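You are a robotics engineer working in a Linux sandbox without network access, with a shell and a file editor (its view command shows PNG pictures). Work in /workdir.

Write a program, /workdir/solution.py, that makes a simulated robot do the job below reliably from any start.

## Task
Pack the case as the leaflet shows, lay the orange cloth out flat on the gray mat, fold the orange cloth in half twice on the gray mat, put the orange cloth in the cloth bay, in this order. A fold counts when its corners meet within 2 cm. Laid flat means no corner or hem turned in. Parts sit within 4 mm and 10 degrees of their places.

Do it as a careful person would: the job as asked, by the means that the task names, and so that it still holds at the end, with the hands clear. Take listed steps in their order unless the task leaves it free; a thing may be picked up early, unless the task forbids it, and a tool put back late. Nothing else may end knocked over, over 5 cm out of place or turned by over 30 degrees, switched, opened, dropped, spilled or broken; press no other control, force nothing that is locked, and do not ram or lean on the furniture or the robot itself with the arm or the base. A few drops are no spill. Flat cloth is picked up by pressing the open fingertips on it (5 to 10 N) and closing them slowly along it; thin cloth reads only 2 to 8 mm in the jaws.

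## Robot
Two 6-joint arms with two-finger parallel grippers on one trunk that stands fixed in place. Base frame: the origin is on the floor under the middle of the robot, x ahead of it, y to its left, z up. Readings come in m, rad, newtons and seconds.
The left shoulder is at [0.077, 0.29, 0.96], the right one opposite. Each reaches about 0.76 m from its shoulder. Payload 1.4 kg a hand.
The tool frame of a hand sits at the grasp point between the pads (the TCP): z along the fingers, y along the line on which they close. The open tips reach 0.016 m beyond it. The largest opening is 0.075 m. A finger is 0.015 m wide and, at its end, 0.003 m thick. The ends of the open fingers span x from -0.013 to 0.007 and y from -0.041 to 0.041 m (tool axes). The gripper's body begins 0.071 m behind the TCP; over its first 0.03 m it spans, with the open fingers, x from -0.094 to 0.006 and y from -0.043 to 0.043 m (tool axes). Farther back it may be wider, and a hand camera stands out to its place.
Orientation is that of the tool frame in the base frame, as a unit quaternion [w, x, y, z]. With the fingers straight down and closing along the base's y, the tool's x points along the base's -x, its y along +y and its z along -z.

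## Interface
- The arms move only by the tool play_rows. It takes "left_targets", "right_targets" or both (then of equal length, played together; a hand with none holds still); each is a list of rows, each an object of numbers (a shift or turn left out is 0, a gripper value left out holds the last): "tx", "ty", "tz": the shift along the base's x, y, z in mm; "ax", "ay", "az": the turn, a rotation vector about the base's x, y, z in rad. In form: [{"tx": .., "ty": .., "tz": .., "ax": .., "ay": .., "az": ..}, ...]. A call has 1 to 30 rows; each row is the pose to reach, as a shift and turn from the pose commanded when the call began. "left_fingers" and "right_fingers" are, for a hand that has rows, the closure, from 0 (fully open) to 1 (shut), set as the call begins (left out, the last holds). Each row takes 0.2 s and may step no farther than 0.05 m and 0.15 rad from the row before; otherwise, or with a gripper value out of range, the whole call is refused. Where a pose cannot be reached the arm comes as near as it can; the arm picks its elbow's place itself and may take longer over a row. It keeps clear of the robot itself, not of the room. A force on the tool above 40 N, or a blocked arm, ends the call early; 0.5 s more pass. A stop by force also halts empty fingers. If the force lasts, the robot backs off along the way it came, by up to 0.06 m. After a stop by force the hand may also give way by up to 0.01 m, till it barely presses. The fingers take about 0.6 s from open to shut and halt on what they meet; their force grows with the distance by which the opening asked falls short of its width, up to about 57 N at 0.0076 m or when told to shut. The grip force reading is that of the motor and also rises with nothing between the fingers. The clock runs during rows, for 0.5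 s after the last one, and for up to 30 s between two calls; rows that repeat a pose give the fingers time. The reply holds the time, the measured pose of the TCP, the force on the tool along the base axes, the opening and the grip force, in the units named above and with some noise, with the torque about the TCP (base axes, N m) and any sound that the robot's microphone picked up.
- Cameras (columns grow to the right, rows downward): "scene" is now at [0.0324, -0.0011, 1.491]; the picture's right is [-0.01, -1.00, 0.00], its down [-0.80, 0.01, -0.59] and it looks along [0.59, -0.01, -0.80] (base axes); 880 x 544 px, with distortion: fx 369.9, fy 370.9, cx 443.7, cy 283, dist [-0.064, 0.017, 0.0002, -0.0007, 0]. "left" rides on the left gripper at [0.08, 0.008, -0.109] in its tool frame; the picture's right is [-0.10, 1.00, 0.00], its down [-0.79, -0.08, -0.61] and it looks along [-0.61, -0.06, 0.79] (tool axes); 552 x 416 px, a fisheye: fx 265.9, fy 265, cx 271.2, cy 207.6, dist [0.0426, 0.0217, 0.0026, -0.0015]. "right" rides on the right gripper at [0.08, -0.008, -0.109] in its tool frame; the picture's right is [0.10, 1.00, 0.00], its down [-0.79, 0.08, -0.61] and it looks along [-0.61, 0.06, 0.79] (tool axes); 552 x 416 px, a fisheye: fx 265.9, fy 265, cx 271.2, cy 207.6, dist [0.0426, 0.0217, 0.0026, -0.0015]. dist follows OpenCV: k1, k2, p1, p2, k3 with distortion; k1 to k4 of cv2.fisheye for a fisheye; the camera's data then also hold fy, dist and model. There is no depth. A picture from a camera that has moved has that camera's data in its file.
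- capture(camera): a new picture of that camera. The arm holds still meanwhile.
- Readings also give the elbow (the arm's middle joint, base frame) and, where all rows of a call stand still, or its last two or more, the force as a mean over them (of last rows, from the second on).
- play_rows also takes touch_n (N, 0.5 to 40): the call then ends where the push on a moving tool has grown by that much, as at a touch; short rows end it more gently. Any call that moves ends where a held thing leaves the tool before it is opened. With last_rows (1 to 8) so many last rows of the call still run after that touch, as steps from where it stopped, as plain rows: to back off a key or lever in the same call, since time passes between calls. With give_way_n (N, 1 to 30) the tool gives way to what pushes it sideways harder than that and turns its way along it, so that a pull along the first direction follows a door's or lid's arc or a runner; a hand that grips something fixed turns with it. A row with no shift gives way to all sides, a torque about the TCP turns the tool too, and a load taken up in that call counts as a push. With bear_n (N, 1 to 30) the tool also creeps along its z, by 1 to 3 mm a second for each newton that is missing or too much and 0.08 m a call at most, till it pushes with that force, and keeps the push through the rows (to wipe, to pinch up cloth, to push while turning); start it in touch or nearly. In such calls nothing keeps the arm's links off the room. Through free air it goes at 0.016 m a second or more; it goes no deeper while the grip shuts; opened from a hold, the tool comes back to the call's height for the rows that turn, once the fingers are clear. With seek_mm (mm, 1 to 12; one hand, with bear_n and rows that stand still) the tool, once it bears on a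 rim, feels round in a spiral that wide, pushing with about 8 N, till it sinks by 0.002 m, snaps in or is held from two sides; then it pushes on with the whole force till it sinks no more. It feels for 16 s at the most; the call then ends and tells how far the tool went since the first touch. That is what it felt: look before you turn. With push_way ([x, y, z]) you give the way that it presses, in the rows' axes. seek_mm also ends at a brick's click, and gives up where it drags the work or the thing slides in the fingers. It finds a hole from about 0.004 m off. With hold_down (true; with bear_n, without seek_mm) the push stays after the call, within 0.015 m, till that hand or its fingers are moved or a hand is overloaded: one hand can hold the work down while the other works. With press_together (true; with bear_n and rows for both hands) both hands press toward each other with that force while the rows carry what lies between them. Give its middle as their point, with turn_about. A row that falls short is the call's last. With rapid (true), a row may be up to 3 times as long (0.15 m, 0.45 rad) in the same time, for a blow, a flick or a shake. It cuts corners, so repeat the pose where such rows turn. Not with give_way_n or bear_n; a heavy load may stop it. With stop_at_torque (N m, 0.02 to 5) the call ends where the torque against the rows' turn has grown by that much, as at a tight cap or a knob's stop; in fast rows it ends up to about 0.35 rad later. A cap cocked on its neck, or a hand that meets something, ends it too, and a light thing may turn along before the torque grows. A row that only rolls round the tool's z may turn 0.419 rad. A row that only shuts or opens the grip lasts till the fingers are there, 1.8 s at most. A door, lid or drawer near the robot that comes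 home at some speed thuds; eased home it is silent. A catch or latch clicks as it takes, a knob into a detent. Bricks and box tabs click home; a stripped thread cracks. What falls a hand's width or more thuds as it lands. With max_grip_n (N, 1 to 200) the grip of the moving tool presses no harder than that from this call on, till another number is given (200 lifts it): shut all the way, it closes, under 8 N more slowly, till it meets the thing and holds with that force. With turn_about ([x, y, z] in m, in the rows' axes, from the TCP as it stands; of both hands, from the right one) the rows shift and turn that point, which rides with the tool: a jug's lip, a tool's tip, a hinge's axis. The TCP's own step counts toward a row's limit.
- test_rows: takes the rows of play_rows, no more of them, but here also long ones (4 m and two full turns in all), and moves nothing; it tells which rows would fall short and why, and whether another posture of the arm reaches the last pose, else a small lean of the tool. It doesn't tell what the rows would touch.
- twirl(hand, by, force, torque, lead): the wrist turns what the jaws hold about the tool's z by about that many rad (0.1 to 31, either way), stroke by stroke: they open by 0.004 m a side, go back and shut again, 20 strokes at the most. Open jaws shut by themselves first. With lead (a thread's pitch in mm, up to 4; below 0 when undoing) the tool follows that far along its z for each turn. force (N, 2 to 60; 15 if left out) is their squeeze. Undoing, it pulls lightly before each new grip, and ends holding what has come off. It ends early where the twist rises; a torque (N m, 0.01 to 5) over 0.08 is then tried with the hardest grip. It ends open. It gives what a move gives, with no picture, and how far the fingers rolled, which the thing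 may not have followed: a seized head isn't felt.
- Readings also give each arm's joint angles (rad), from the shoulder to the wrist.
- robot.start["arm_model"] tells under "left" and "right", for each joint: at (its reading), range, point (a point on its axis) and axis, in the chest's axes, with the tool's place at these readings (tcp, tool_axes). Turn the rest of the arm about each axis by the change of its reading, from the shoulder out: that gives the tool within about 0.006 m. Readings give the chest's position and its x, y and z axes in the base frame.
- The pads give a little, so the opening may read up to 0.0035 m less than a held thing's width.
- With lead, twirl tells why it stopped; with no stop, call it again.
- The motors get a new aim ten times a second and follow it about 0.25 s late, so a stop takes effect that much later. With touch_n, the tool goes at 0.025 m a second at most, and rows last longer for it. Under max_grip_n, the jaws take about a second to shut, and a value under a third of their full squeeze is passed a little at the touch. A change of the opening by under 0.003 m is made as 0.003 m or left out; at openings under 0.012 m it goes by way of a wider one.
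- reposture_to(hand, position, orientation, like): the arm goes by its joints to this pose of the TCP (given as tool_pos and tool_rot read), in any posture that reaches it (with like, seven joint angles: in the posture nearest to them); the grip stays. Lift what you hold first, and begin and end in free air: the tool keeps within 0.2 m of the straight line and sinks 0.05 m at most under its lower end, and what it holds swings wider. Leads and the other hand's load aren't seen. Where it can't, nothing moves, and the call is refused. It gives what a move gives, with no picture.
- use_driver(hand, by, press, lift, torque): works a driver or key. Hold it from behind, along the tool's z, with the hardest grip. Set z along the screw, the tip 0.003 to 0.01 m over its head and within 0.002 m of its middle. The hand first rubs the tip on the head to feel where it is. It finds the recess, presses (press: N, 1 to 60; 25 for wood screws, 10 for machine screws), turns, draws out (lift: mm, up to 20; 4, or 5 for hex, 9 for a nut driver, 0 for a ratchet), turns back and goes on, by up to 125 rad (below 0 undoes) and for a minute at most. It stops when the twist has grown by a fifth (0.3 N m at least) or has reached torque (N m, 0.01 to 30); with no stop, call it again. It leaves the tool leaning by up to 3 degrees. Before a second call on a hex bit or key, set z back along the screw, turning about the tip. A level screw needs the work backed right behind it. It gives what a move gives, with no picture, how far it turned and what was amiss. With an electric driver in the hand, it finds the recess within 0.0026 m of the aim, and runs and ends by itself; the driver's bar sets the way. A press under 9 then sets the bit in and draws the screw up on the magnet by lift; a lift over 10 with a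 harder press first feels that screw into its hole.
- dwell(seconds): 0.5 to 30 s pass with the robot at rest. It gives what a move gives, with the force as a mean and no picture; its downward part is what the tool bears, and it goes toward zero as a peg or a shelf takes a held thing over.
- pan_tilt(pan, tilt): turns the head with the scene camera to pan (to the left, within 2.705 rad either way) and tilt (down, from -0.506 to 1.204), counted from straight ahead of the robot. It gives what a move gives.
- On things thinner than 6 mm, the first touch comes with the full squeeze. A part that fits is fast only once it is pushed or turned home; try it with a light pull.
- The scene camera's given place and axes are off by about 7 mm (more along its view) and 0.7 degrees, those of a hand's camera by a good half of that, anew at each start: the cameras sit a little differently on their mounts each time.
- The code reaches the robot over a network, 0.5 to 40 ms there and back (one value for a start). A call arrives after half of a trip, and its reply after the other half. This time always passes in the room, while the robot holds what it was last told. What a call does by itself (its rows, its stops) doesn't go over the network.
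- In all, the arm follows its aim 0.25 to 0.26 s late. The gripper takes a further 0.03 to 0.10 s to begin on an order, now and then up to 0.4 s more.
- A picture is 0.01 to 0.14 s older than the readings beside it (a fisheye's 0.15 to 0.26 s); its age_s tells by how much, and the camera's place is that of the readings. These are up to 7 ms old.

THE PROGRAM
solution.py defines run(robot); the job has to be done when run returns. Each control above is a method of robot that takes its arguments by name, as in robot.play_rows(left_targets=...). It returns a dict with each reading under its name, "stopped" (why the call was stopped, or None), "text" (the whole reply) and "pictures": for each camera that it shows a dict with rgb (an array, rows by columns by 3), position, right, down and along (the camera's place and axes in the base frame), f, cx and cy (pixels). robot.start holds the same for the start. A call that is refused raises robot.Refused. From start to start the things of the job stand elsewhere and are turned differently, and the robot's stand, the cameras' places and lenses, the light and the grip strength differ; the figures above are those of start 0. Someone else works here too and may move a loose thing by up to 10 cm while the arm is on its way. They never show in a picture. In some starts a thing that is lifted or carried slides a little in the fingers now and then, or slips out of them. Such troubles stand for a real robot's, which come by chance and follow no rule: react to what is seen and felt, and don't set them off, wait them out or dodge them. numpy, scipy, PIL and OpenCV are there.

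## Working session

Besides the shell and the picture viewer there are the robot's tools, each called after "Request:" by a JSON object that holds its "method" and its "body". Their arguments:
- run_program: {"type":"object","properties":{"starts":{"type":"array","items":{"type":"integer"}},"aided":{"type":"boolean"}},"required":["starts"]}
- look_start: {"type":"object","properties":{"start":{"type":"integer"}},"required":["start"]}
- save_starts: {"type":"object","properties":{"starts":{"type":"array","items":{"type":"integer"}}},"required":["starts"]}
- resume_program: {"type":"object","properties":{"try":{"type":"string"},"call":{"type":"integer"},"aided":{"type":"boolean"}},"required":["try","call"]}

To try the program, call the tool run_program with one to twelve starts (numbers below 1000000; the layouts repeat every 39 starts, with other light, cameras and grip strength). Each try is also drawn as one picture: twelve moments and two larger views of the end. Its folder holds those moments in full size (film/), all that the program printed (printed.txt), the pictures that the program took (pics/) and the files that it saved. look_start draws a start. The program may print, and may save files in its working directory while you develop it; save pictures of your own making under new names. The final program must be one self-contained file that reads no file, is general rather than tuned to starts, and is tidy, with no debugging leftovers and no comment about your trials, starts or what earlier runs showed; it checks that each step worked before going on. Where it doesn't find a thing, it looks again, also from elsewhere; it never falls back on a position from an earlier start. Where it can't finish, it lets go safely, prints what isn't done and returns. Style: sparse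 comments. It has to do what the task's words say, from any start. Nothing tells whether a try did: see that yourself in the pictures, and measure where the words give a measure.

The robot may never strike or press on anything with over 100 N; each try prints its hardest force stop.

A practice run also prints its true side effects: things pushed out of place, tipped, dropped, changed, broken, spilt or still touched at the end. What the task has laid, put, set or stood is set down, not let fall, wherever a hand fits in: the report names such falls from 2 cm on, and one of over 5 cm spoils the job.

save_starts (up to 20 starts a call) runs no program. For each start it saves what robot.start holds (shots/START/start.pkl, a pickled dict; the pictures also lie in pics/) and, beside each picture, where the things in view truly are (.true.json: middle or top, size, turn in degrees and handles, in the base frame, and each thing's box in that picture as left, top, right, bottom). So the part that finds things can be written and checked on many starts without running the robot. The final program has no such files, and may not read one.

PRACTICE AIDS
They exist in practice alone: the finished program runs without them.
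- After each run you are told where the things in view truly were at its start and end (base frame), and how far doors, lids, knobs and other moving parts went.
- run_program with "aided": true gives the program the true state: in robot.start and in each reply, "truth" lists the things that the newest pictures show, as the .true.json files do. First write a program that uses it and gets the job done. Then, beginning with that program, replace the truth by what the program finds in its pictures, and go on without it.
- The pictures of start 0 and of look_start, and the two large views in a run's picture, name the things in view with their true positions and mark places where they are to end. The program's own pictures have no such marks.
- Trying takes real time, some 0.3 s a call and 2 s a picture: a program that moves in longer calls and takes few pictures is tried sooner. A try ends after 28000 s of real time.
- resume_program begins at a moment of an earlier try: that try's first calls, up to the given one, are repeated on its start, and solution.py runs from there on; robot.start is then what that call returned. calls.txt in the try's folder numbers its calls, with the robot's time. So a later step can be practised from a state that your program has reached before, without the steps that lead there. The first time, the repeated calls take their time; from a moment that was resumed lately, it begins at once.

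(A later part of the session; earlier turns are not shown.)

```bash
cd /workdir && wc -l src/*.py && cat src/l_fold.py
```

```text
   248 src/a_geom.py
   268 src/b_edges.py
   423 src/c_arm.py
   131 src/d_parts.py
   168 src/e_find.py
   157 src/f_plan.py
   427 src/g_pack.py
   184 src/h_pinch.py
   133 src/i_outline.py
   214 src/j_cloth.py
   223 src/k_spread.py
   223 src/l_fold.py
    24 src/m_main.py
  2823 total


STEPS = 60
DOUBLING = np.array([(-0.02, 0, 0.22), (0.04, 0, 0.188), (0.1, 0, 0.158), (0.144, 0, 0.125), (0.137, 0, 0.099),
                     (0.107, 0, 0.079), (0.066, 0, 0.052), (0.023, 0, 0.021), (0.016, 0, 0.002)])
LEAD, STOW_G = 0.033, [0.066]
DRAWING = np.array([(0.012, 0.195, 0.005), (0.012, 0.16, 0.045), (0.012, 0.12, 0.055), (0.005, 0.04, 0.045),
                    (0, -0.02, 0.018), (0, -0.048, 0.005)])
STOW_J, FOLD_J, TRAIL, OVER, LOWER_HALF = 0.03, 0.04, 0.7, 0.012, 0.125
# How thick two and four layers are taken to be, at the first try to grip them and at the next ones.
PAIR, STACK = (0.0009, 0.0016, 0.0003), (0.005, 0.0032, 0.002)
# The shortest and the longest that the right, far, left and near sides of a true fold are.
HALVED = np.array([(0.117, 0.256, 0.117, 0.252), (0.141, 0.283, 0.141, 0.276)])
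QUARTERED = np.array([(0.123, 0.115, 0.115, 0.119), (0.15, 0.148, 0.144, 0.143)])


def is_folded(outline, bounds):
    """Whether the outline has such sides; layers whose corners miss each other by 2 cm make one of them 1 cm longer."""
    quad, sides = outline.quad(), bounds.mean(0)
    return bool(quad and np.all(np.clip(sides_of(quad), *bounds) == sides_of(quad))
                and abs(outline.area / (sides[0] * sides[1]) - 1) < 0.1 and outline.on_mat(0.012))


class Folder:
    """Folds the flat cloth twice and puts it in its bay. A quad's corners count from the near right one."""

    def __init__(self, hands):
        self.hands, self.rig, self.room = hands, hands.rig, hands.room
        self.bay = apply(hands.site.poses["case"], vec(*BAY, BAY_Z))
        self.pair = self.stack = None

    def halving(self, quad):
        """Both hands lift the cloth by its near hem, trail its far half on the mat and come back over that."""
        grips = {self.rig.left: Grip(quad[3], True), self.rig.right: Grip(quad[0], False)}
        x, y, _ = self.hands.mat
        middle = vec(max(0.305, x - 0.135), np.clip(0.07, y - 0.05, y + 0.045), TABLE_Z)
        routes, turns = {}, {}
        for arm, grip in grips.items():
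            hem = middle + (0, arm.side * (SIDE / 2 - FROM_SIDE - 0.003), 0.002)
            routes[arm] = [*curve(grip.point, hem - (0.04, 0, 0), 0.245, RISING), *(hem + DOUBLING)]
            turns[arm] = np.minimum(np.arange(len(routes[arm])) / 4, 1) * wrap(-arm.side * np.pi / 2 - heading_of(grip.along))
        return Handling(self.room, routes, {arm: heading_of(grip.into) for arm, grip in grips.items()}, turns,
                        slides={arm: vec(-0.02, 0, 0) for arm in grips}, slack=0.2)

    def misses(self, fold, lead, reach):
        """How far each hand's landing is from its place, this far ahead of the corner under it, and whether both are seen."""
        corners, misses = Outline(self.rig.scene(), self.hands.site).corners, {}
        true_cloth(self.rig, 'trailed' if reach > 0.04 else 'late')  # DEV
        for arm, route in fold.routes.items():
            expected = route[-1] + (-lead, arm.side * FROM_SIDE, 0)
            seen = [(corner.point - expected) * (1, 1, 0) for corner in corners
                    if corner.flaw < 2 and corner.inward @ vec(1, -arm.side, 0) > 1.2 and norm(corner.point - expected) < reach]
            if seen:
                misses[arm] = min(seen, key=norm)
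        log('   misses', {a.name: (m[:2] * 1000).round().tolist() for a, m in misses.items()})  # DEV
        left, right = (misses.get(arm, sum(misses.values(), np.zeros(3))) for arm in fold.arms)
        excess = vec(0, max(left[1] - right[1] - 0.003, 0) / 2, 0)
        return dict(zip(fold.arms, (left - excess, right + excess))), len(misses) == 2

    def halve(self, fold):
        """The trailing corners slide back as the cloth doubles over, so they are looked at before that and after it."""
        hands, turn = self.hands, fold.count - 5
        self.pair, self.stack = itertools.cycle(PAIR), itertools.cycle(STACK)
        hands.pinch(fold)
        hands.carry(fold, 1, 5, 0.03)
        peek(hands, 'hanging')  # DEV
        for again in (True, True, False):
            hands.carry(fold, 6, turn, 0.03)
            misses, sound = self.misses(fold, DOUBLING[-1, 0], 0.06)
            if sound or not again:
                break
            self.rig.play(self.rig.lines(fold.poses(range(turn, 4, -1), 0.015 * UP), rest=2))
        fold.shift(misses)
        hands.carry(fold, turn + 1, turn + 2, 0.015)
        fold.shift({arm: np.clip(miss, -0.01, 0.01) for arm, miss in self.misses(fold, LEAD, 0.03)[0].items()})
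        hands.carry(fold, turn + 3, step=0.015)
        peek(hands, 'arrived')  # DEV
        hands.open_out(fold, -1, {arm: vec(-1, 0, 0) for arm in fold.arms})
        hands.withdraw(fold)

    @staticmethod
    def across(quad, right, left):
        """Points of the right and the left side, this far from their near corners."""
        near_right, far_right, far_left, near_left = (corner.point for corner in quad)
        return near_right + right * unit(far_right - near_right), near_left + left * unit(far_left - near_left)

    def quartering(self, quad):
        """The left hand takes both layers of the right side over to the left one, with its fingertips trailing."""
        arm, (start, end) = self.rig.left, self.across(quad, 0.061, 0.061)
        into = unit(end - start)
        route = curve(start + (FOLD_J - 0.004) * into, end - (FOLD_J - OVER) * into + 0.008 * UP, 0.095, TURNING)
        fold = Handling(self.room, {arm: route}, {arm: heading_of(into)}, slides={arm: 0.05 * into + 0.004 * UP},
                        opening=FOLD_J, slack=0.15, dips=np.outer((0, 0, 0.2, 0.5, 0.8, 1, 1, 1), TRAIL * into))
        fold.into, fold.corner = into, quad[3].point
        return fold

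    def extent(self, fold):
        """Where the cloth begins and ends along its near side, counted from the corner that stays."""
        rim = Outline(self.rig.scene(), self.hands.site).rim - fold.corner
        strip = rim[np.abs(rim @ np.cross(fold.into, UP) - 0.019) < 0.011] @ fold.into
        ends = [np.median(end) if len(end) else 0.0 for end in (strip[strip < -0.06], strip[strip > -0.03])]
        log('   extent', np.round(ends, 4) * 1000)  # DEV
        return ends

    def quarter(self, fold):
        """Turns the side over, then draws it on till the crease has rolled to the middle."""
        hands = self.hands
        hands.plough(fold, next(self.pair))
        hands.carry(fold, 1, 4, 0.02)
        crease, hem = self.extent(fold)
        if hem - crease > 0.19:
            self.rig.play(self.rig.lines(fold.poses([3, 2, 1, 0]), 0.02))
            hands.open_out(fold, 0, {self.rig.left: -fold.into})
            hands.withdraw(fold, 0)
            raise Setback("the lower layer stayed behind")
        true_cloth(self.rig, 'top')  # DEV
        fold.shift({self.rig.left: 0.012 * UP})
        hands.carry(fold, 5, step=0.02)
        for _ in range(3):
            surplus = hem - self.extent(fold)[0] - LOWER_HALF
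            true_cloth(self.rig, 'arrived')  # DEV
            if not 0.001 < surplus < 0.03:
                break
            fold.shift({self.rig.left: min(1.8 * surplus, 0.016) * fold.into})
            hands.carry(fold, fold.count - 1, step=0.01)
        fold.shift({self.rig.left: -0.012 * UP})
        hands.carry(fold, fold.count - 1, step=0.01)
        hands.sweep(fold)
        hands.withdraw(fold)

    def stowing(self, quad):
        """The right hand takes the stack by its last crease and draws it over the case's wall, so that it never hangs."""
        arm, (crease, hems) = self.rig.right, self.across(quad, STOW_G[0], 0.05)
        into = unit(quad[3].point + quad[2].point - quad[1].point - quad[0].point)
        grip = crease + (STOW_J - 0.005) * into
        route = [grip, grip + 0.014 * UP, *apply(self.hands.site.poses["case"], DRAWING + (*BAY, BAY_Z) + (STOW_G[0] - 0.066, 0, 0))]
        turns = np.clip(np.arange(len(route)) - 1, 0, 1) * wrap(np.pi / 2 - heading_of(into))
        stow = Handling(self.room, {arm: route}, {arm: heading_of(into)}, {arm: turns}, opening=STOW_J, slack=0.2)
        stow.into, stow.corner = into, hems - 0.032 * into
        return stow

    def stow(self, stow):
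        hands = self.hands
        hands.plough(stow, next(self.stack), stow.corner)
        for k in range(2, stow.count): hands.carry(stow, k - (k == 2), k, 0.02); peek(hands, 'way')  # DEV
        hands.carry(stow, stow.count - 1, step=0.02)
        peek(hands, 'arrived')  # DEV
        hands.open_out(stow, -1, {self.rig.right: vec(0, -1, 0)})
        hands.withdraw(stow)

    def stowed(self):
        """Whether the folded cloth lies inside its bay."""
        self.rig.park([self.rig.right])
        self.rig.face(self.bay)
        outline = Outline(self.rig.scene(), self.hands.site, BAY_Z + 0.004)
        true_cloth(self.rig, 'bay')  # DEV
        if outline.area < 0.2 * SIDE ** 2:
            return False
        own = apply(inverse(self.hands.site.poses["case"]), outline.rim)[:, :2] - BAY
        log('in bay', outline.area / SIDE ** 2, own.min(0), own.max(0), sides_of(q) if (q := outline.quad()) else '')  # DEV
        quad = outline.quad()
        if FORCE_REDO and FORCE_REDO.pop(): return False  # DEV
        return bool(np.all(np.abs(own) < BAY_HALF + 0.004) and quad and sides_of(quad)[3] < 0.143)


class ClothJob:
    """Takes the cloth from a heap to its bay; each step is chosen by how the cloth is seen to lie."""

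    def __init__(self, rig, bodies):
        self.hands = Hands(rig, bodies)
        self.spreader, self.folder = Spreader(self.hands), Folder(self.hands)
        self.folds = 0

    def step(self):
        """Tells whether the cloth is stowed."""
        outline, folder, folds = self.hands.survey(), self.folder, self.folds
        quad = outline.quad()
        if folds == 2 and is_folded(outline, QUARTERED) and (stow := folder.stowing(quad)).feasible:
            checkpoint('f2', self.hands.rig)  # DEV
            inspect(self.hands, quad)  # DEV
            folder.stow(stow)
            return folder.stowed()
        if folds and is_folded(outline, HALVED) and (fold := folder.quartering(quad)).feasible:
            checkpoint('f1', self.hands.rig)  # DEV
            self.folds = 2
            folder.quarter(fold)
            return False
        self.folds = 0
        if folds and outline.area < 0.7 * SIDE ** 2:
            log('BADFOLD', folds)  # DEV
            print("The fold is not true; starting over.")
            self.spreader.areas = []
            self.spreader.begin([corner.point for corner in quad[1:3]] if quad else (), 4.0)
            if outline.area < 0.4 * SIDE ** 2:
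                self.spreader.fetch(outline, quad[3:] if quad else [])
                return False
        ready = is_flat(outline) and (fold := folder.halving(quad)).feasible
        if self.spreader.smooth(outline, not ready):
            return False
        if ready:
            checkpoint('flat', self.hands.rig)  # DEV
            self.folds = 1
            folder.halve(fold)
        elif not self.spreader.brush(outline):
            self.spreader.rearrange(outline)
        return False

    def do(self):
        hands, setbacks = self.hands, 0
        hands.stand_by(hands.arms)
        for _ in range(STEPS):
            _now[0] - T0[0] > LIMIT and DEVSTOP()  # DEV
            try:
                if self.step():
                    return
                setbacks = 0
            except (Setback, Unfinished) as setback:
                log('SETBACK', setback)  # DEV
                print("Trying again:", setback)
                hands.clear()
                if (setbacks := setbacks + 1) > 7:
                    break
        raise Unfinished("the cloth is not folded and stowed")
```

```bash
cd /workdir && cat src/j_cloth.py && cat devtail.py && cat mk.sh && cat /tmp/full.py /tmp/x.py
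```

```text
SIDE, FROM_HEM, FROM_SIDE, EMPTY, FRICTION, PUSH, FORCE = 0.265, 0.023, 0.012, 0.0006, 0.9, 2.0, 7.0


def curve(start, end, height, shape):
    """Points from the start to the end, by rows of the share of the way and the share of the height."""
    runs, heights = np.array(shape, float).T
    return start + np.outer(runs, end - start) + np.outer(heights * height, UP)


RISING = ((0, 0), (0, 0.12), (0.1, 0.4), (0.3, 0.7), (0.6, 0.95), (1, 1))
TRAILING = ((0, 1), (0, 0.91), (0.17, 0.82), (0.35, 0.71), (0.57, 0.53), (0.8, 0.32), (1.07, 0.11), (1.06, 0.08), (1, 0))
OVERTURNING = (*TRAILING[:6], (0.88, 0.24), (0.8, 0.15), (0.66, 0.06), (0.6, 0))
TURNING = ((0, 0), (0.08, 0.25), (0.24, 0.62), (0.42, 0.94), (0.58, 1), (0.74, 0.72), (0.9, 0.3), (1, 0))


class Grip:
    """Where to pinch a corner so that the ridge in the fingers runs along its hem to the next corner, or the last."""

    def __init__(self, corner, onward):
        self.along = unit(corner.inward + (1 if onward else -1) * np.cross(corner.inward, UP))
        self.into = unit(corner.inward - (1 if onward else -1) * np.cross(corner.inward, UP))
        self.point = corner.point + FROM_HEM * self.into + FROM_SIDE * self.along


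class Hands:
    """Both hands' ways with the cloth."""

    def __init__(self, rig, bodies):
        guard = np.mgrid[0.176:0.177, -0.44:0.441:0.011, TABLE_Z:0.87:0.012].reshape(3, -1).T
        self.rig, self.site, self.room = rig, rig.site, Room(rig.site, [guard, *bodies])
        self.arms = (rig.left, rig.right)
        self.mat = rig.site.poses["mat"][:3, 3] + TABLE_Z * UP
        self.outline, self.wary = None, True

    def stand_by(self, arms):
        """Sends the hands to the sides of the mat, where their cameras look at it."""
        grid = np.array(list(itertools.product((-0.9, -0.6, -0.3, 0, 0.3, 0.6, 0.9), LEANS, ROLLS)))
        cost = np.sum(((grid - (0, 0.6, 0)) / (0.6, 0.2, 0.7)) ** 2, 1)
        posts = [Stances(arm, vec(min(self.mat[0], 0.38), self.mat[1] + 0.28 * arm.side, 1.0),
                         grid - (arm.side * np.pi / 2, 0, 0), cost) for arm in arms]
        if goals := {post.arm: post.T[0] for post in posts if norm(post.arm.at - post.T[0, :3, 3]) > 0.03}:
            self.rig.go(goals, OPEN)

    def survey(self):
        """The cloth's outline; unless it lies on the mat, with the arms out of the way and from more than one side."""
        self.rig.face(self.mat - (0, 0.06, 0))
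        self.outline = Outline(self.rig.scene(), self.site)
        for aside in (-0.3, 0.15):
            if not self.outline.on_mat(0.05):
                self.rig.park(self.arms)
                self.rig.face(self.mat + (0, aside, 0))
                self.outline = max(self.outline, Outline(self.rig.scene(), self.site), key=lambda outline: outline.area)
        self.truth = true_cloth(self.rig)  # DEV
        log('area %.3f' % (self.outline.area / SIDE ** 2), ' '.join('%s(%d,%d a%d f%.1f)' % ('x' if self.truth is None or self.truth[0] is None or (d := np.linalg.norm((self.truth[0] - c.point)[:, :2], axis=1)).min() > 0.01 else d.argmin(), *(c.point - self.mat)[:2] * 1000, np.degrees(c.angle), c.flaw) for c in self.outline.corners), (sides_of(q) * 1000).astype(int) if (q := self.outline.quad()) else '')  # DEV
        return self.outline

    def look_from_the_sides(self):
        self.stand_by(self.arms)
        self.outline.compare([Outline(self.rig.look(arm), self.site) for arm in self.arms])
        log('parallax', [int(c.parallax * 1000) for c in self.outline.corners])  # DEV

    @staticmethod
    def check(stopped):
        if stopped:
            raise Setback(stopped)

    def bear(self, handling, k, steps, opening=None, push=0.0):
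        """Presses down near one of the points, by steps of a shift for each hand and a force."""
        self.rig.play({arm: [pressing(arm, handling.pose(arm, k, shifts.get(arm, 0) - 0.002 * UP), push - newtons * UP)
                             for shifts, newtons in steps] for arm in handling.arms}, opening, free=False)

    def glide(self, routes, newtons):
        """Slides the pressing fingers through their poses, pushing ahead by what friction holds them back."""
        counts, paths = np.max([self.rig.counts(poses, 0.009) for poses in routes.values()], 0), {}
        for arm, poses in routes.items():
            rows = [(nudged(T, share * gap(T, on)), unit(gap(T, on)[:3])) for T, on, count in zip(poses, poses[1:], counts)
                    for share in np.arange(1, count + 1) / count]
            paths[arm] = [pressing(arm, shifted(T, -0.002 * UP), newtons * (FRICTION * way - UP))
                          for T, way in rows + [rows[-1], rows[-1], (poses[-1], 0.0)]]
        self.rig.play(paths, free=False)
        for a, poses in routes.items(): log('  slid', a.name, (gap(poses[0], a.T)[:3] * 1000).round(), (gap(poses[0], poses[-1])[:3] * 1000).round(), a.force)  # DEV

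    def slide(self, handling, k, shifts, newtons=3.0):
        self.glide({arm: [handling.pose(arm, k), handling.pose(arm, k, shift)] for arm, shift in shifts.items()}, newtons)
        handling.shift(shifts)

    def come_down(self, handling):
        """Goes down to the first points, unless the cloth no longer lies there as it was seen."""
        rig, arms = self.rig, handling.arms
        self.check(not handling.feasible and "the cloth is out of reach")
        log('press', [(a.name, ((handling.routes[a][0] - self.mat) * 1000).astype(int)[:2].tolist(), handling.angles[a][0].round(2).tolist(), handling.angles[a][-1].round(2).tolist()) for a in arms], 'cost', handling.cost)  # DEV
        if idle := [arm for arm in self.arms if arm not in arms and arm.at[0] > 0.15]:
            rig.park(idle)
        self.check(rig.go(handling.above(self.room, 0, 0.17, 0.06), {arm: handling.opening * (arm not in handling.helpers) for arm in arms}))
        self.check(rig.play(rig.lines({arm: [T] for arm, T in handling.above(self.room, 0, 0.09).items()}, 0.03, 1)))
        change = max(self.outline.mismatch(rig.look(arm), handling.routes[arm][0], 0.05) for arm in arms)
        log('  change', change)  # DEV
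        self.wary = not self.wary or change < 0.3
        self.check(not self.wary and "the cloth was moved")
        self.check(rig.play(rig.lines({arm: [handling.pose(arm, 0, height * UP) for height in (0.03, 0.012, 0.005)]
                                       for arm in arms}, 0.03, 1)))

    def press(self, handling, newtons):
        self.come_down(handling)
        self.bear(handling, 0, [({}, newtons * share) for share in (0, 0.5, 1, 1)])
        for a in handling.arms: log('  pressed', a.name, 'miss', (gap(handling.pose(a, 0), a.T) * 1000).round(1)[:3], 'F', a.force)  # DEV
        peek(self, 'pressed', handling.arms)  # DEV

    def pinch(self, handling):
        """Takes up a ridge of the top layer."""
        self.press(handling, 7.0)
        self.bear(handling, 0, [({}, 7.0)], 0.0)
        self.test_grip(handling, {})

    def plough(self, handling, thickness, pinned=None):
        """Takes up all the layers at a side: the outer finger, skimming the mat, closes on the inner one at the first point.

        If a point is to be pinned, the other hand bears on it meanwhile, so that the layers don't slide on each other."""
        arm, wide, inward = handling.arms[0], handling.opening, handling.into
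        self.check(not handling.feasible and "the cloth is out of reach")
        openings = np.r_[np.linspace(wide, 0.0125, round((wide - 0.0125) / 0.009) + 1), 0]
        stance = handling.angles[arm][0]
        rolls = lowering(stance[0], -inward) * thickness / np.maximum(openings - 0.0015, 0.012)
        stance[2] = rolls[0]
        if pinned is not None:
            handling.assist(self.room, next(other for other in self.arms if other is not arm), pinned)
        handling.shift({arm: -wide / 2 * inward})
        self.press(handling, FORCE)
        own = handling.only(arm)
        for opening, stance[2] in zip(openings[1:], rolls[1:]):
            self.bear(own, 0, [({arm: (wide - opening) / 2 * inward}, FORCE)], opening, PUSH * inward)
            peek(self, 'closing', handling.arms)  # DEV
        handling.shift({arm: wide / 2 * inward})
        for helper in handling.helpers:
            peek(self, 'held', handling.arms)  # DEV
            self.withdraw(handling.only(helper))
        handling.arms = [arm]
        self.test_grip(handling, {arm: -inward})

    def test_grip(self, handling, outward):
        self.rig.play(self.rig.lines(handling.poses([0], 0.001 * UP), rest=1), free=False)
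        for a in handling.arms: log('  shut', a.name, a.width, a.squeeze)  # DEV
        peek(self, 'shut', handling.arms)  # DEV
        if any(arm.width < EMPTY for arm in handling.arms):
            self.open_out(handling, 0, outward)
            self.withdraw(handling, 0)
            raise Setback("the cloth was not pinched")

    def carry(self, handling, first=1, last=None, step=0.025):
        """Follows the routes; after a stop, from the next point on."""
        last = handling.count - 1 if last is None else last
        self.check(not handling.feasible and "the way is out of reach")
        for _ in range(3):
            stopped = self.rig.play(self.rig.lines(handling.poses(range(first, last + 1)), step, 1))
            for a in handling.arms: log('  carried', a.name, a.width, a.squeeze, 'miss', (gap(handling.pose(a, last), a.T) * 1000).round(1)[:3], 'F', a.force)  # DEV
            if not stopped:
                return
            nearest = np.argmin(sum(np.linalg.norm(handling.routes[arm] - arm.at, axis=1) for arm in handling.arms))
            first = int(np.clip(nearest + 1, first, last))
        raise Setback(stopped)

    def land(self, handling, k, newtons):
        """Presses down on what lies under one of the points."""
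        for arm in handling.arms:
            point, roll = handling.routes[arm][k], handling.angles[arm][k, 2]
            handling.shift({arm: (self.site.floor(point) + arm.width / 2 * abs(np.sin(roll)) - point[2]) * UP})
        self.bear(handling, k, [({}, 0), ({}, newtons)])

    def open_out(self, handling, k, outward, newtons=3.0):
        """Bears down and opens so that the outer fingers alone move, which draws the ridges flat."""
        self.land(handling, k, newtons)
        shifts = {arm: way * handling.opening / 2 for arm, way in outward.items()}
        for share in (0.5, 1):
            self.bear(handling, k, [({arm: shift * share for arm, shift in shifts.items()}, newtons)], handling.opening * share)
        handling.shift(shifts)
        peek(self, 'opened', handling.arms)  # DEV

    def sweep(self, handling):
        """Lets go of a hem that was turned over, stands the fingers up around its flap and strokes that out."""
        (arm,), rig = handling.arms, self.rig
        ahead, rolled = unit(handling.slides[arm] * (1, 1, 0)), handling.pose(arm, -1)
        aside = rolled[:3, 1] * np.sign(rolled[2, 1]) * (abs(rolled[2, 1]) > 0.2)
        for opening in (0.012, 0.024):
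            rig.play(rig.lines({arm: [shifted(rolled, opening / 2 * aside)]}), opening, free=False)
        peek(self, 'let go', handling.arms)  # DEV
        handling.angles[arm][-1, 2] = 0.0
        rig.play(rig.lines({arm: [handling.pose(arm, -1, 0.004 * ahead * norm(aside) + 0.001 * UP)]}, rest=1), free=False)
        peek(self, 'upright', handling.arms)  # DEV
        handling.shift(handling.slides)
        self.carry(handling, handling.count - 1, step=0.01)
        peek(self, 'swept', handling.arms)  # DEV

    def withdraw(self, handling, k=-1):
        rig, arms = self.rig, handling.arms
        near, far = handling.above(self.room, k, 0.09), handling.above(self.room, k, 0.17, 0.06)
        rig.play(rig.lines({arm: [handling.pose(arm, k, 0.03 * UP), near[arm], far[arm]] for arm in arms}))
        self.stand_by(arms)

    def clear(self):
        """From wherever they stand, the hands set down what they hold and go back."""
        rig = self.rig
        if holding := [arm for arm in self.arms if EMPTY < arm.width < 0.009]:
            with contextlib.suppress(Unfinished):
                rig.play(rig.lines({arm: [shifted(arm.T, min(self.site.floor(arm.at) + 0.035 - arm.at[2], 0) * UP)]
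                                    for arm in holding}))
            rig.hold(holding, JAWS)
        for arm in self.arms:
            for height in (0.03, 0.06, 0.06):
                with contextlib.suppress(Unfinished):
                    if arm.at[2] < 0.9:
                        rig.move(arm, [shifted(arm.T, height * (UP + 0.3 * unit((arm.base - arm.at) * (arm.at[0] > 0.3))))])
        self.stand_by(self.arms)

# ---- dev only ----
import pickle, time as _time, traceback, os
_LOG=open('log.txt','w')
_now=[0.0,0]
def log(*a):
    _LOG.write('[%d %.0fs] '%(_now[1],_now[0])+' '.join(np.array2string(x,precision=4,suppress_small=True,max_line_width=250) if isinstance(x,np.ndarray) else ('%.4f'%x if isinstance(x,float) else str(x)) for x in a)+'\n'); _LOG.flush()
class Tap:
    def __init__(s,robot):
        s.r=robot; s.start=robot.start; s.Refused=robot.Refused; s.rec=[]; s.truth=robot.start.get('truth'); s.hook=None
    def __getattr__(s,n):
        f=getattr(s.r,n)
        def g(**k):
            _now[1]+=1
            r=f(**k); _now[0]=r.get('time',_now[0])
            if r.get('truth'): s.truth=r['truth']
            if r.get('stopped'): log('  STOP',r['stopped'][:250])
            for l in r.get('text','').split('\n'):
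                if 'as far as the arm' in l and n!='test_rows': log('  SHORT',l[:200])
            s.rec.append((n,k,r)); return r
        return g
def checkpoint(name,rig,**extra):
    rb=rig.robot; rig.robot=None
    try: pickle.dump((_now[1],dict(site=rig.site.__dict__,fix=rig.scene_fix,arms={n:{k:v for k,v in a.__dict__.items() if k!='chain'} for n,a in rig.arms.items()},start=rb.start0 if 'start0' in rb.__dict__ else rb.start,extra=extra)),open('cp_%s.pkl'%name,'wb'))
    finally: rig.robot=rb
    log('checkpoint',name,'call',_now[1])
def restore(robot,path):
    n,d=pickle.load(open(path,'rb')); now=robot.start; robot.start=d['start']; robot.start0=d['start']; rig=Rig(robot); _now[1]=n
    rig.site=Site.__new__(Site); rig.site.__dict__.update(d['site']); rig.scene_fix=d['fix']
    for k,a in rig.arms.items():
        a.__dict__.update(d['arms'][k])
        if 'aimed' not in d['arms'][k]: a.rest_at(a.command)
    return rig,d['extra']
_V={}; _look=Rig.look; _scene=Rig.scene
def _keep(rig,v):
    _V[_now[1]]=pack_views([v])[0]; _V['site']=rig.site.__dict__; return v
Rig.look=lambda self,*a,**k:_keep(self,_look(self,*a,**k))
Rig.scene=lambda self,*a,**k:_keep(self,_scene(self,*a,**k))
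MAIN=run
def run(robot):
    robot=Tap(robot); t=_time.time()
    try: experiment(robot)
    except DevStop: log("DEVSTOP")
    except Exception:
        log(traceback.format_exc()); print(traceback.format_exc()[-600:])
    finally:
        log('wall',_time.time()-t); pickle.dump((robot.start,robot.rec),open('rec.pkl','wb')); pickle.dump(_V,open('views.pkl','wb'))
def pack_views(views): return [{k:v for k,v in w.__dict__.items() if k not in ('_tones','shades')} for w in views]
def unpack_views(ds):
    out=[]
    for d in ds:
        v=View.__new__(View); v.__dict__.update(d); v._tones={}; v.shades=None; out.append(v)
    return out
START=int(os.path.basename(os.getcwd()).split('start')[-1]) if 'start' in os.path.basename(os.getcwd()) else -1
def quick(robot):
    """calibration from the 008 runs, without the tour"""
    if not os.path.exists('/workdir/runs/008_start%d/cp_cal.pkl'%START):
        rig=Rig(robot); rig.calibrate(); T0[0]=_now[0]; return rig
    n,d=pickle.load(open('/workdir/runs/008_start%d/cp_cal.pkl'%START,'rb')); rig=Rig(robot)
    rig.site=Site.__new__(Site); rig.site.__dict__.update(d['site']); rig.scene_fix=d['fix']
    for k,a in rig.arms.items():
        for key in ('errors','cov','mount'): setattr(a,key,d['arms'][k][key])
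    rig.go({arm: shifted(arm.T, (0, 0, max(0.0, 0.97 - arm.at[2]))) for arm in rig.arms.values()}, OPEN)
    rig.park(rig.arms.values()); rig.face(apply(rig.site.poses['mat'],(0,-0.06,TABLE_Z)))
    return rig
def true_cloth(rig,note=''):
    T=rig.robot.truth; m=[t for t in rig.robot.start.get('truth',T) if t['name']=='gray mat'][0]['top']
    c=[t for t in T if t['name']=='orange cloth']
    if not c: log(note,'cloth not in truth'); return None,None
    c=c[0]; own=np.array(c['own_corners'])-(m[0],m[1],0)
    log(note,'TRUE open',c['lies_open'],'top',c['top_z'],'corners',(own-(0,0,TABLE_Z)).round(3).__mul__(1000).astype(int).tolist())
    D=np.sort(np.linalg.norm(own[:,None]-own,axis=2)[np.triu_indices(4,1)])
    if D[1]<0.06: log(note,'MEET',(D[D<0.1]*1000).round(1))
    M=rig.site.poses['mat']
    return apply(M,own),apply(M,np.array(c['centre'])-(m[0],m[1],0))
PICS=0
HOOK=None
def peek(H,note,arms=()):
    if PICS and (PICS is True or PICS==1 or note in PICS):
        H.rig.scene(); true_cloth(H.rig,note)
        for a in arms: H.rig.robot.capture(camera=a.name)

class DevStop(Exception): pass
def DEVSTOP(): raise DevStop()
T0=[0.0]; LIMIT=420
def packed_bodies(rig):
    P=Packer(rig); return [p.body(P.goal(p))[::3] for p in P.parts]

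def thaw(robot,n):
    """go on from a resumed moment that has no checkpoint"""
    _,d=pickle.load(open('/workdir/runs/008_start%d/cp_cal.pkl'%START,'rb')); robot.start=d['start']; robot.start0=d['start']; rig=Rig(robot); _now[1]=n
    rig.site=Site.__new__(Site); rig.site.__dict__.update(d['site']); rig.scene_fix=d['fix']
    r=robot.dwell(seconds=0.5); T0[0]=_now[0]
    for k,a in rig.arms.items():
        for key in ('errors','cov','mount'): setattr(a,key,d['arms'][k][key])
        a.take(r); a.rest_at(a.read)
    return rig
INSPECT=False
def inspect(H,quad):
    if not INSPECT: return
    rig=H.rig; arm=rig.left; c=quad[3].point
    for yaw,lean,off in ((0,0,(0.02,-0.02)),(-1.2,0,(0.02,-0.03)),(-0.7,-0.3,(0.01,-0.02))):
        T=nib_poses(c+(*off,0.035),vec(yaw,lean,0))[0]
        if arm.ease(T)<0: log('inspect out of reach',yaw); continue
        rig.go({arm:shifted(T,0.05*UP)},OPEN); rig.move(arm,[T],rest=1); rig.look(arm); log('INSPECT',_now[1],yaw); rig.move(arm,[shifted(T,0.05*UP)])
    H.stand_by([arm])
FORCE_REDO=[]
#!/bin/bash
cat /workdir/src/[a-y]_*.py /workdir/devtail.py $1 > /workdir/solution.py; python3 -m py_compile /workdir/solution.py; date
PICS=('way','shut')
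LIMIT=480
def experiment(robot):
    if START%2: STOW_G[0]=0.042
    MAIN(robot); log('END')
PICS=('shut',)
LIMIT=560
def experiment(robot):
    if START in (7,19): FORCE_REDO.append(1)
    rig=quick(robot); ClothJob(rig,packed_bodies(rig)).do(); log('DONE')
```

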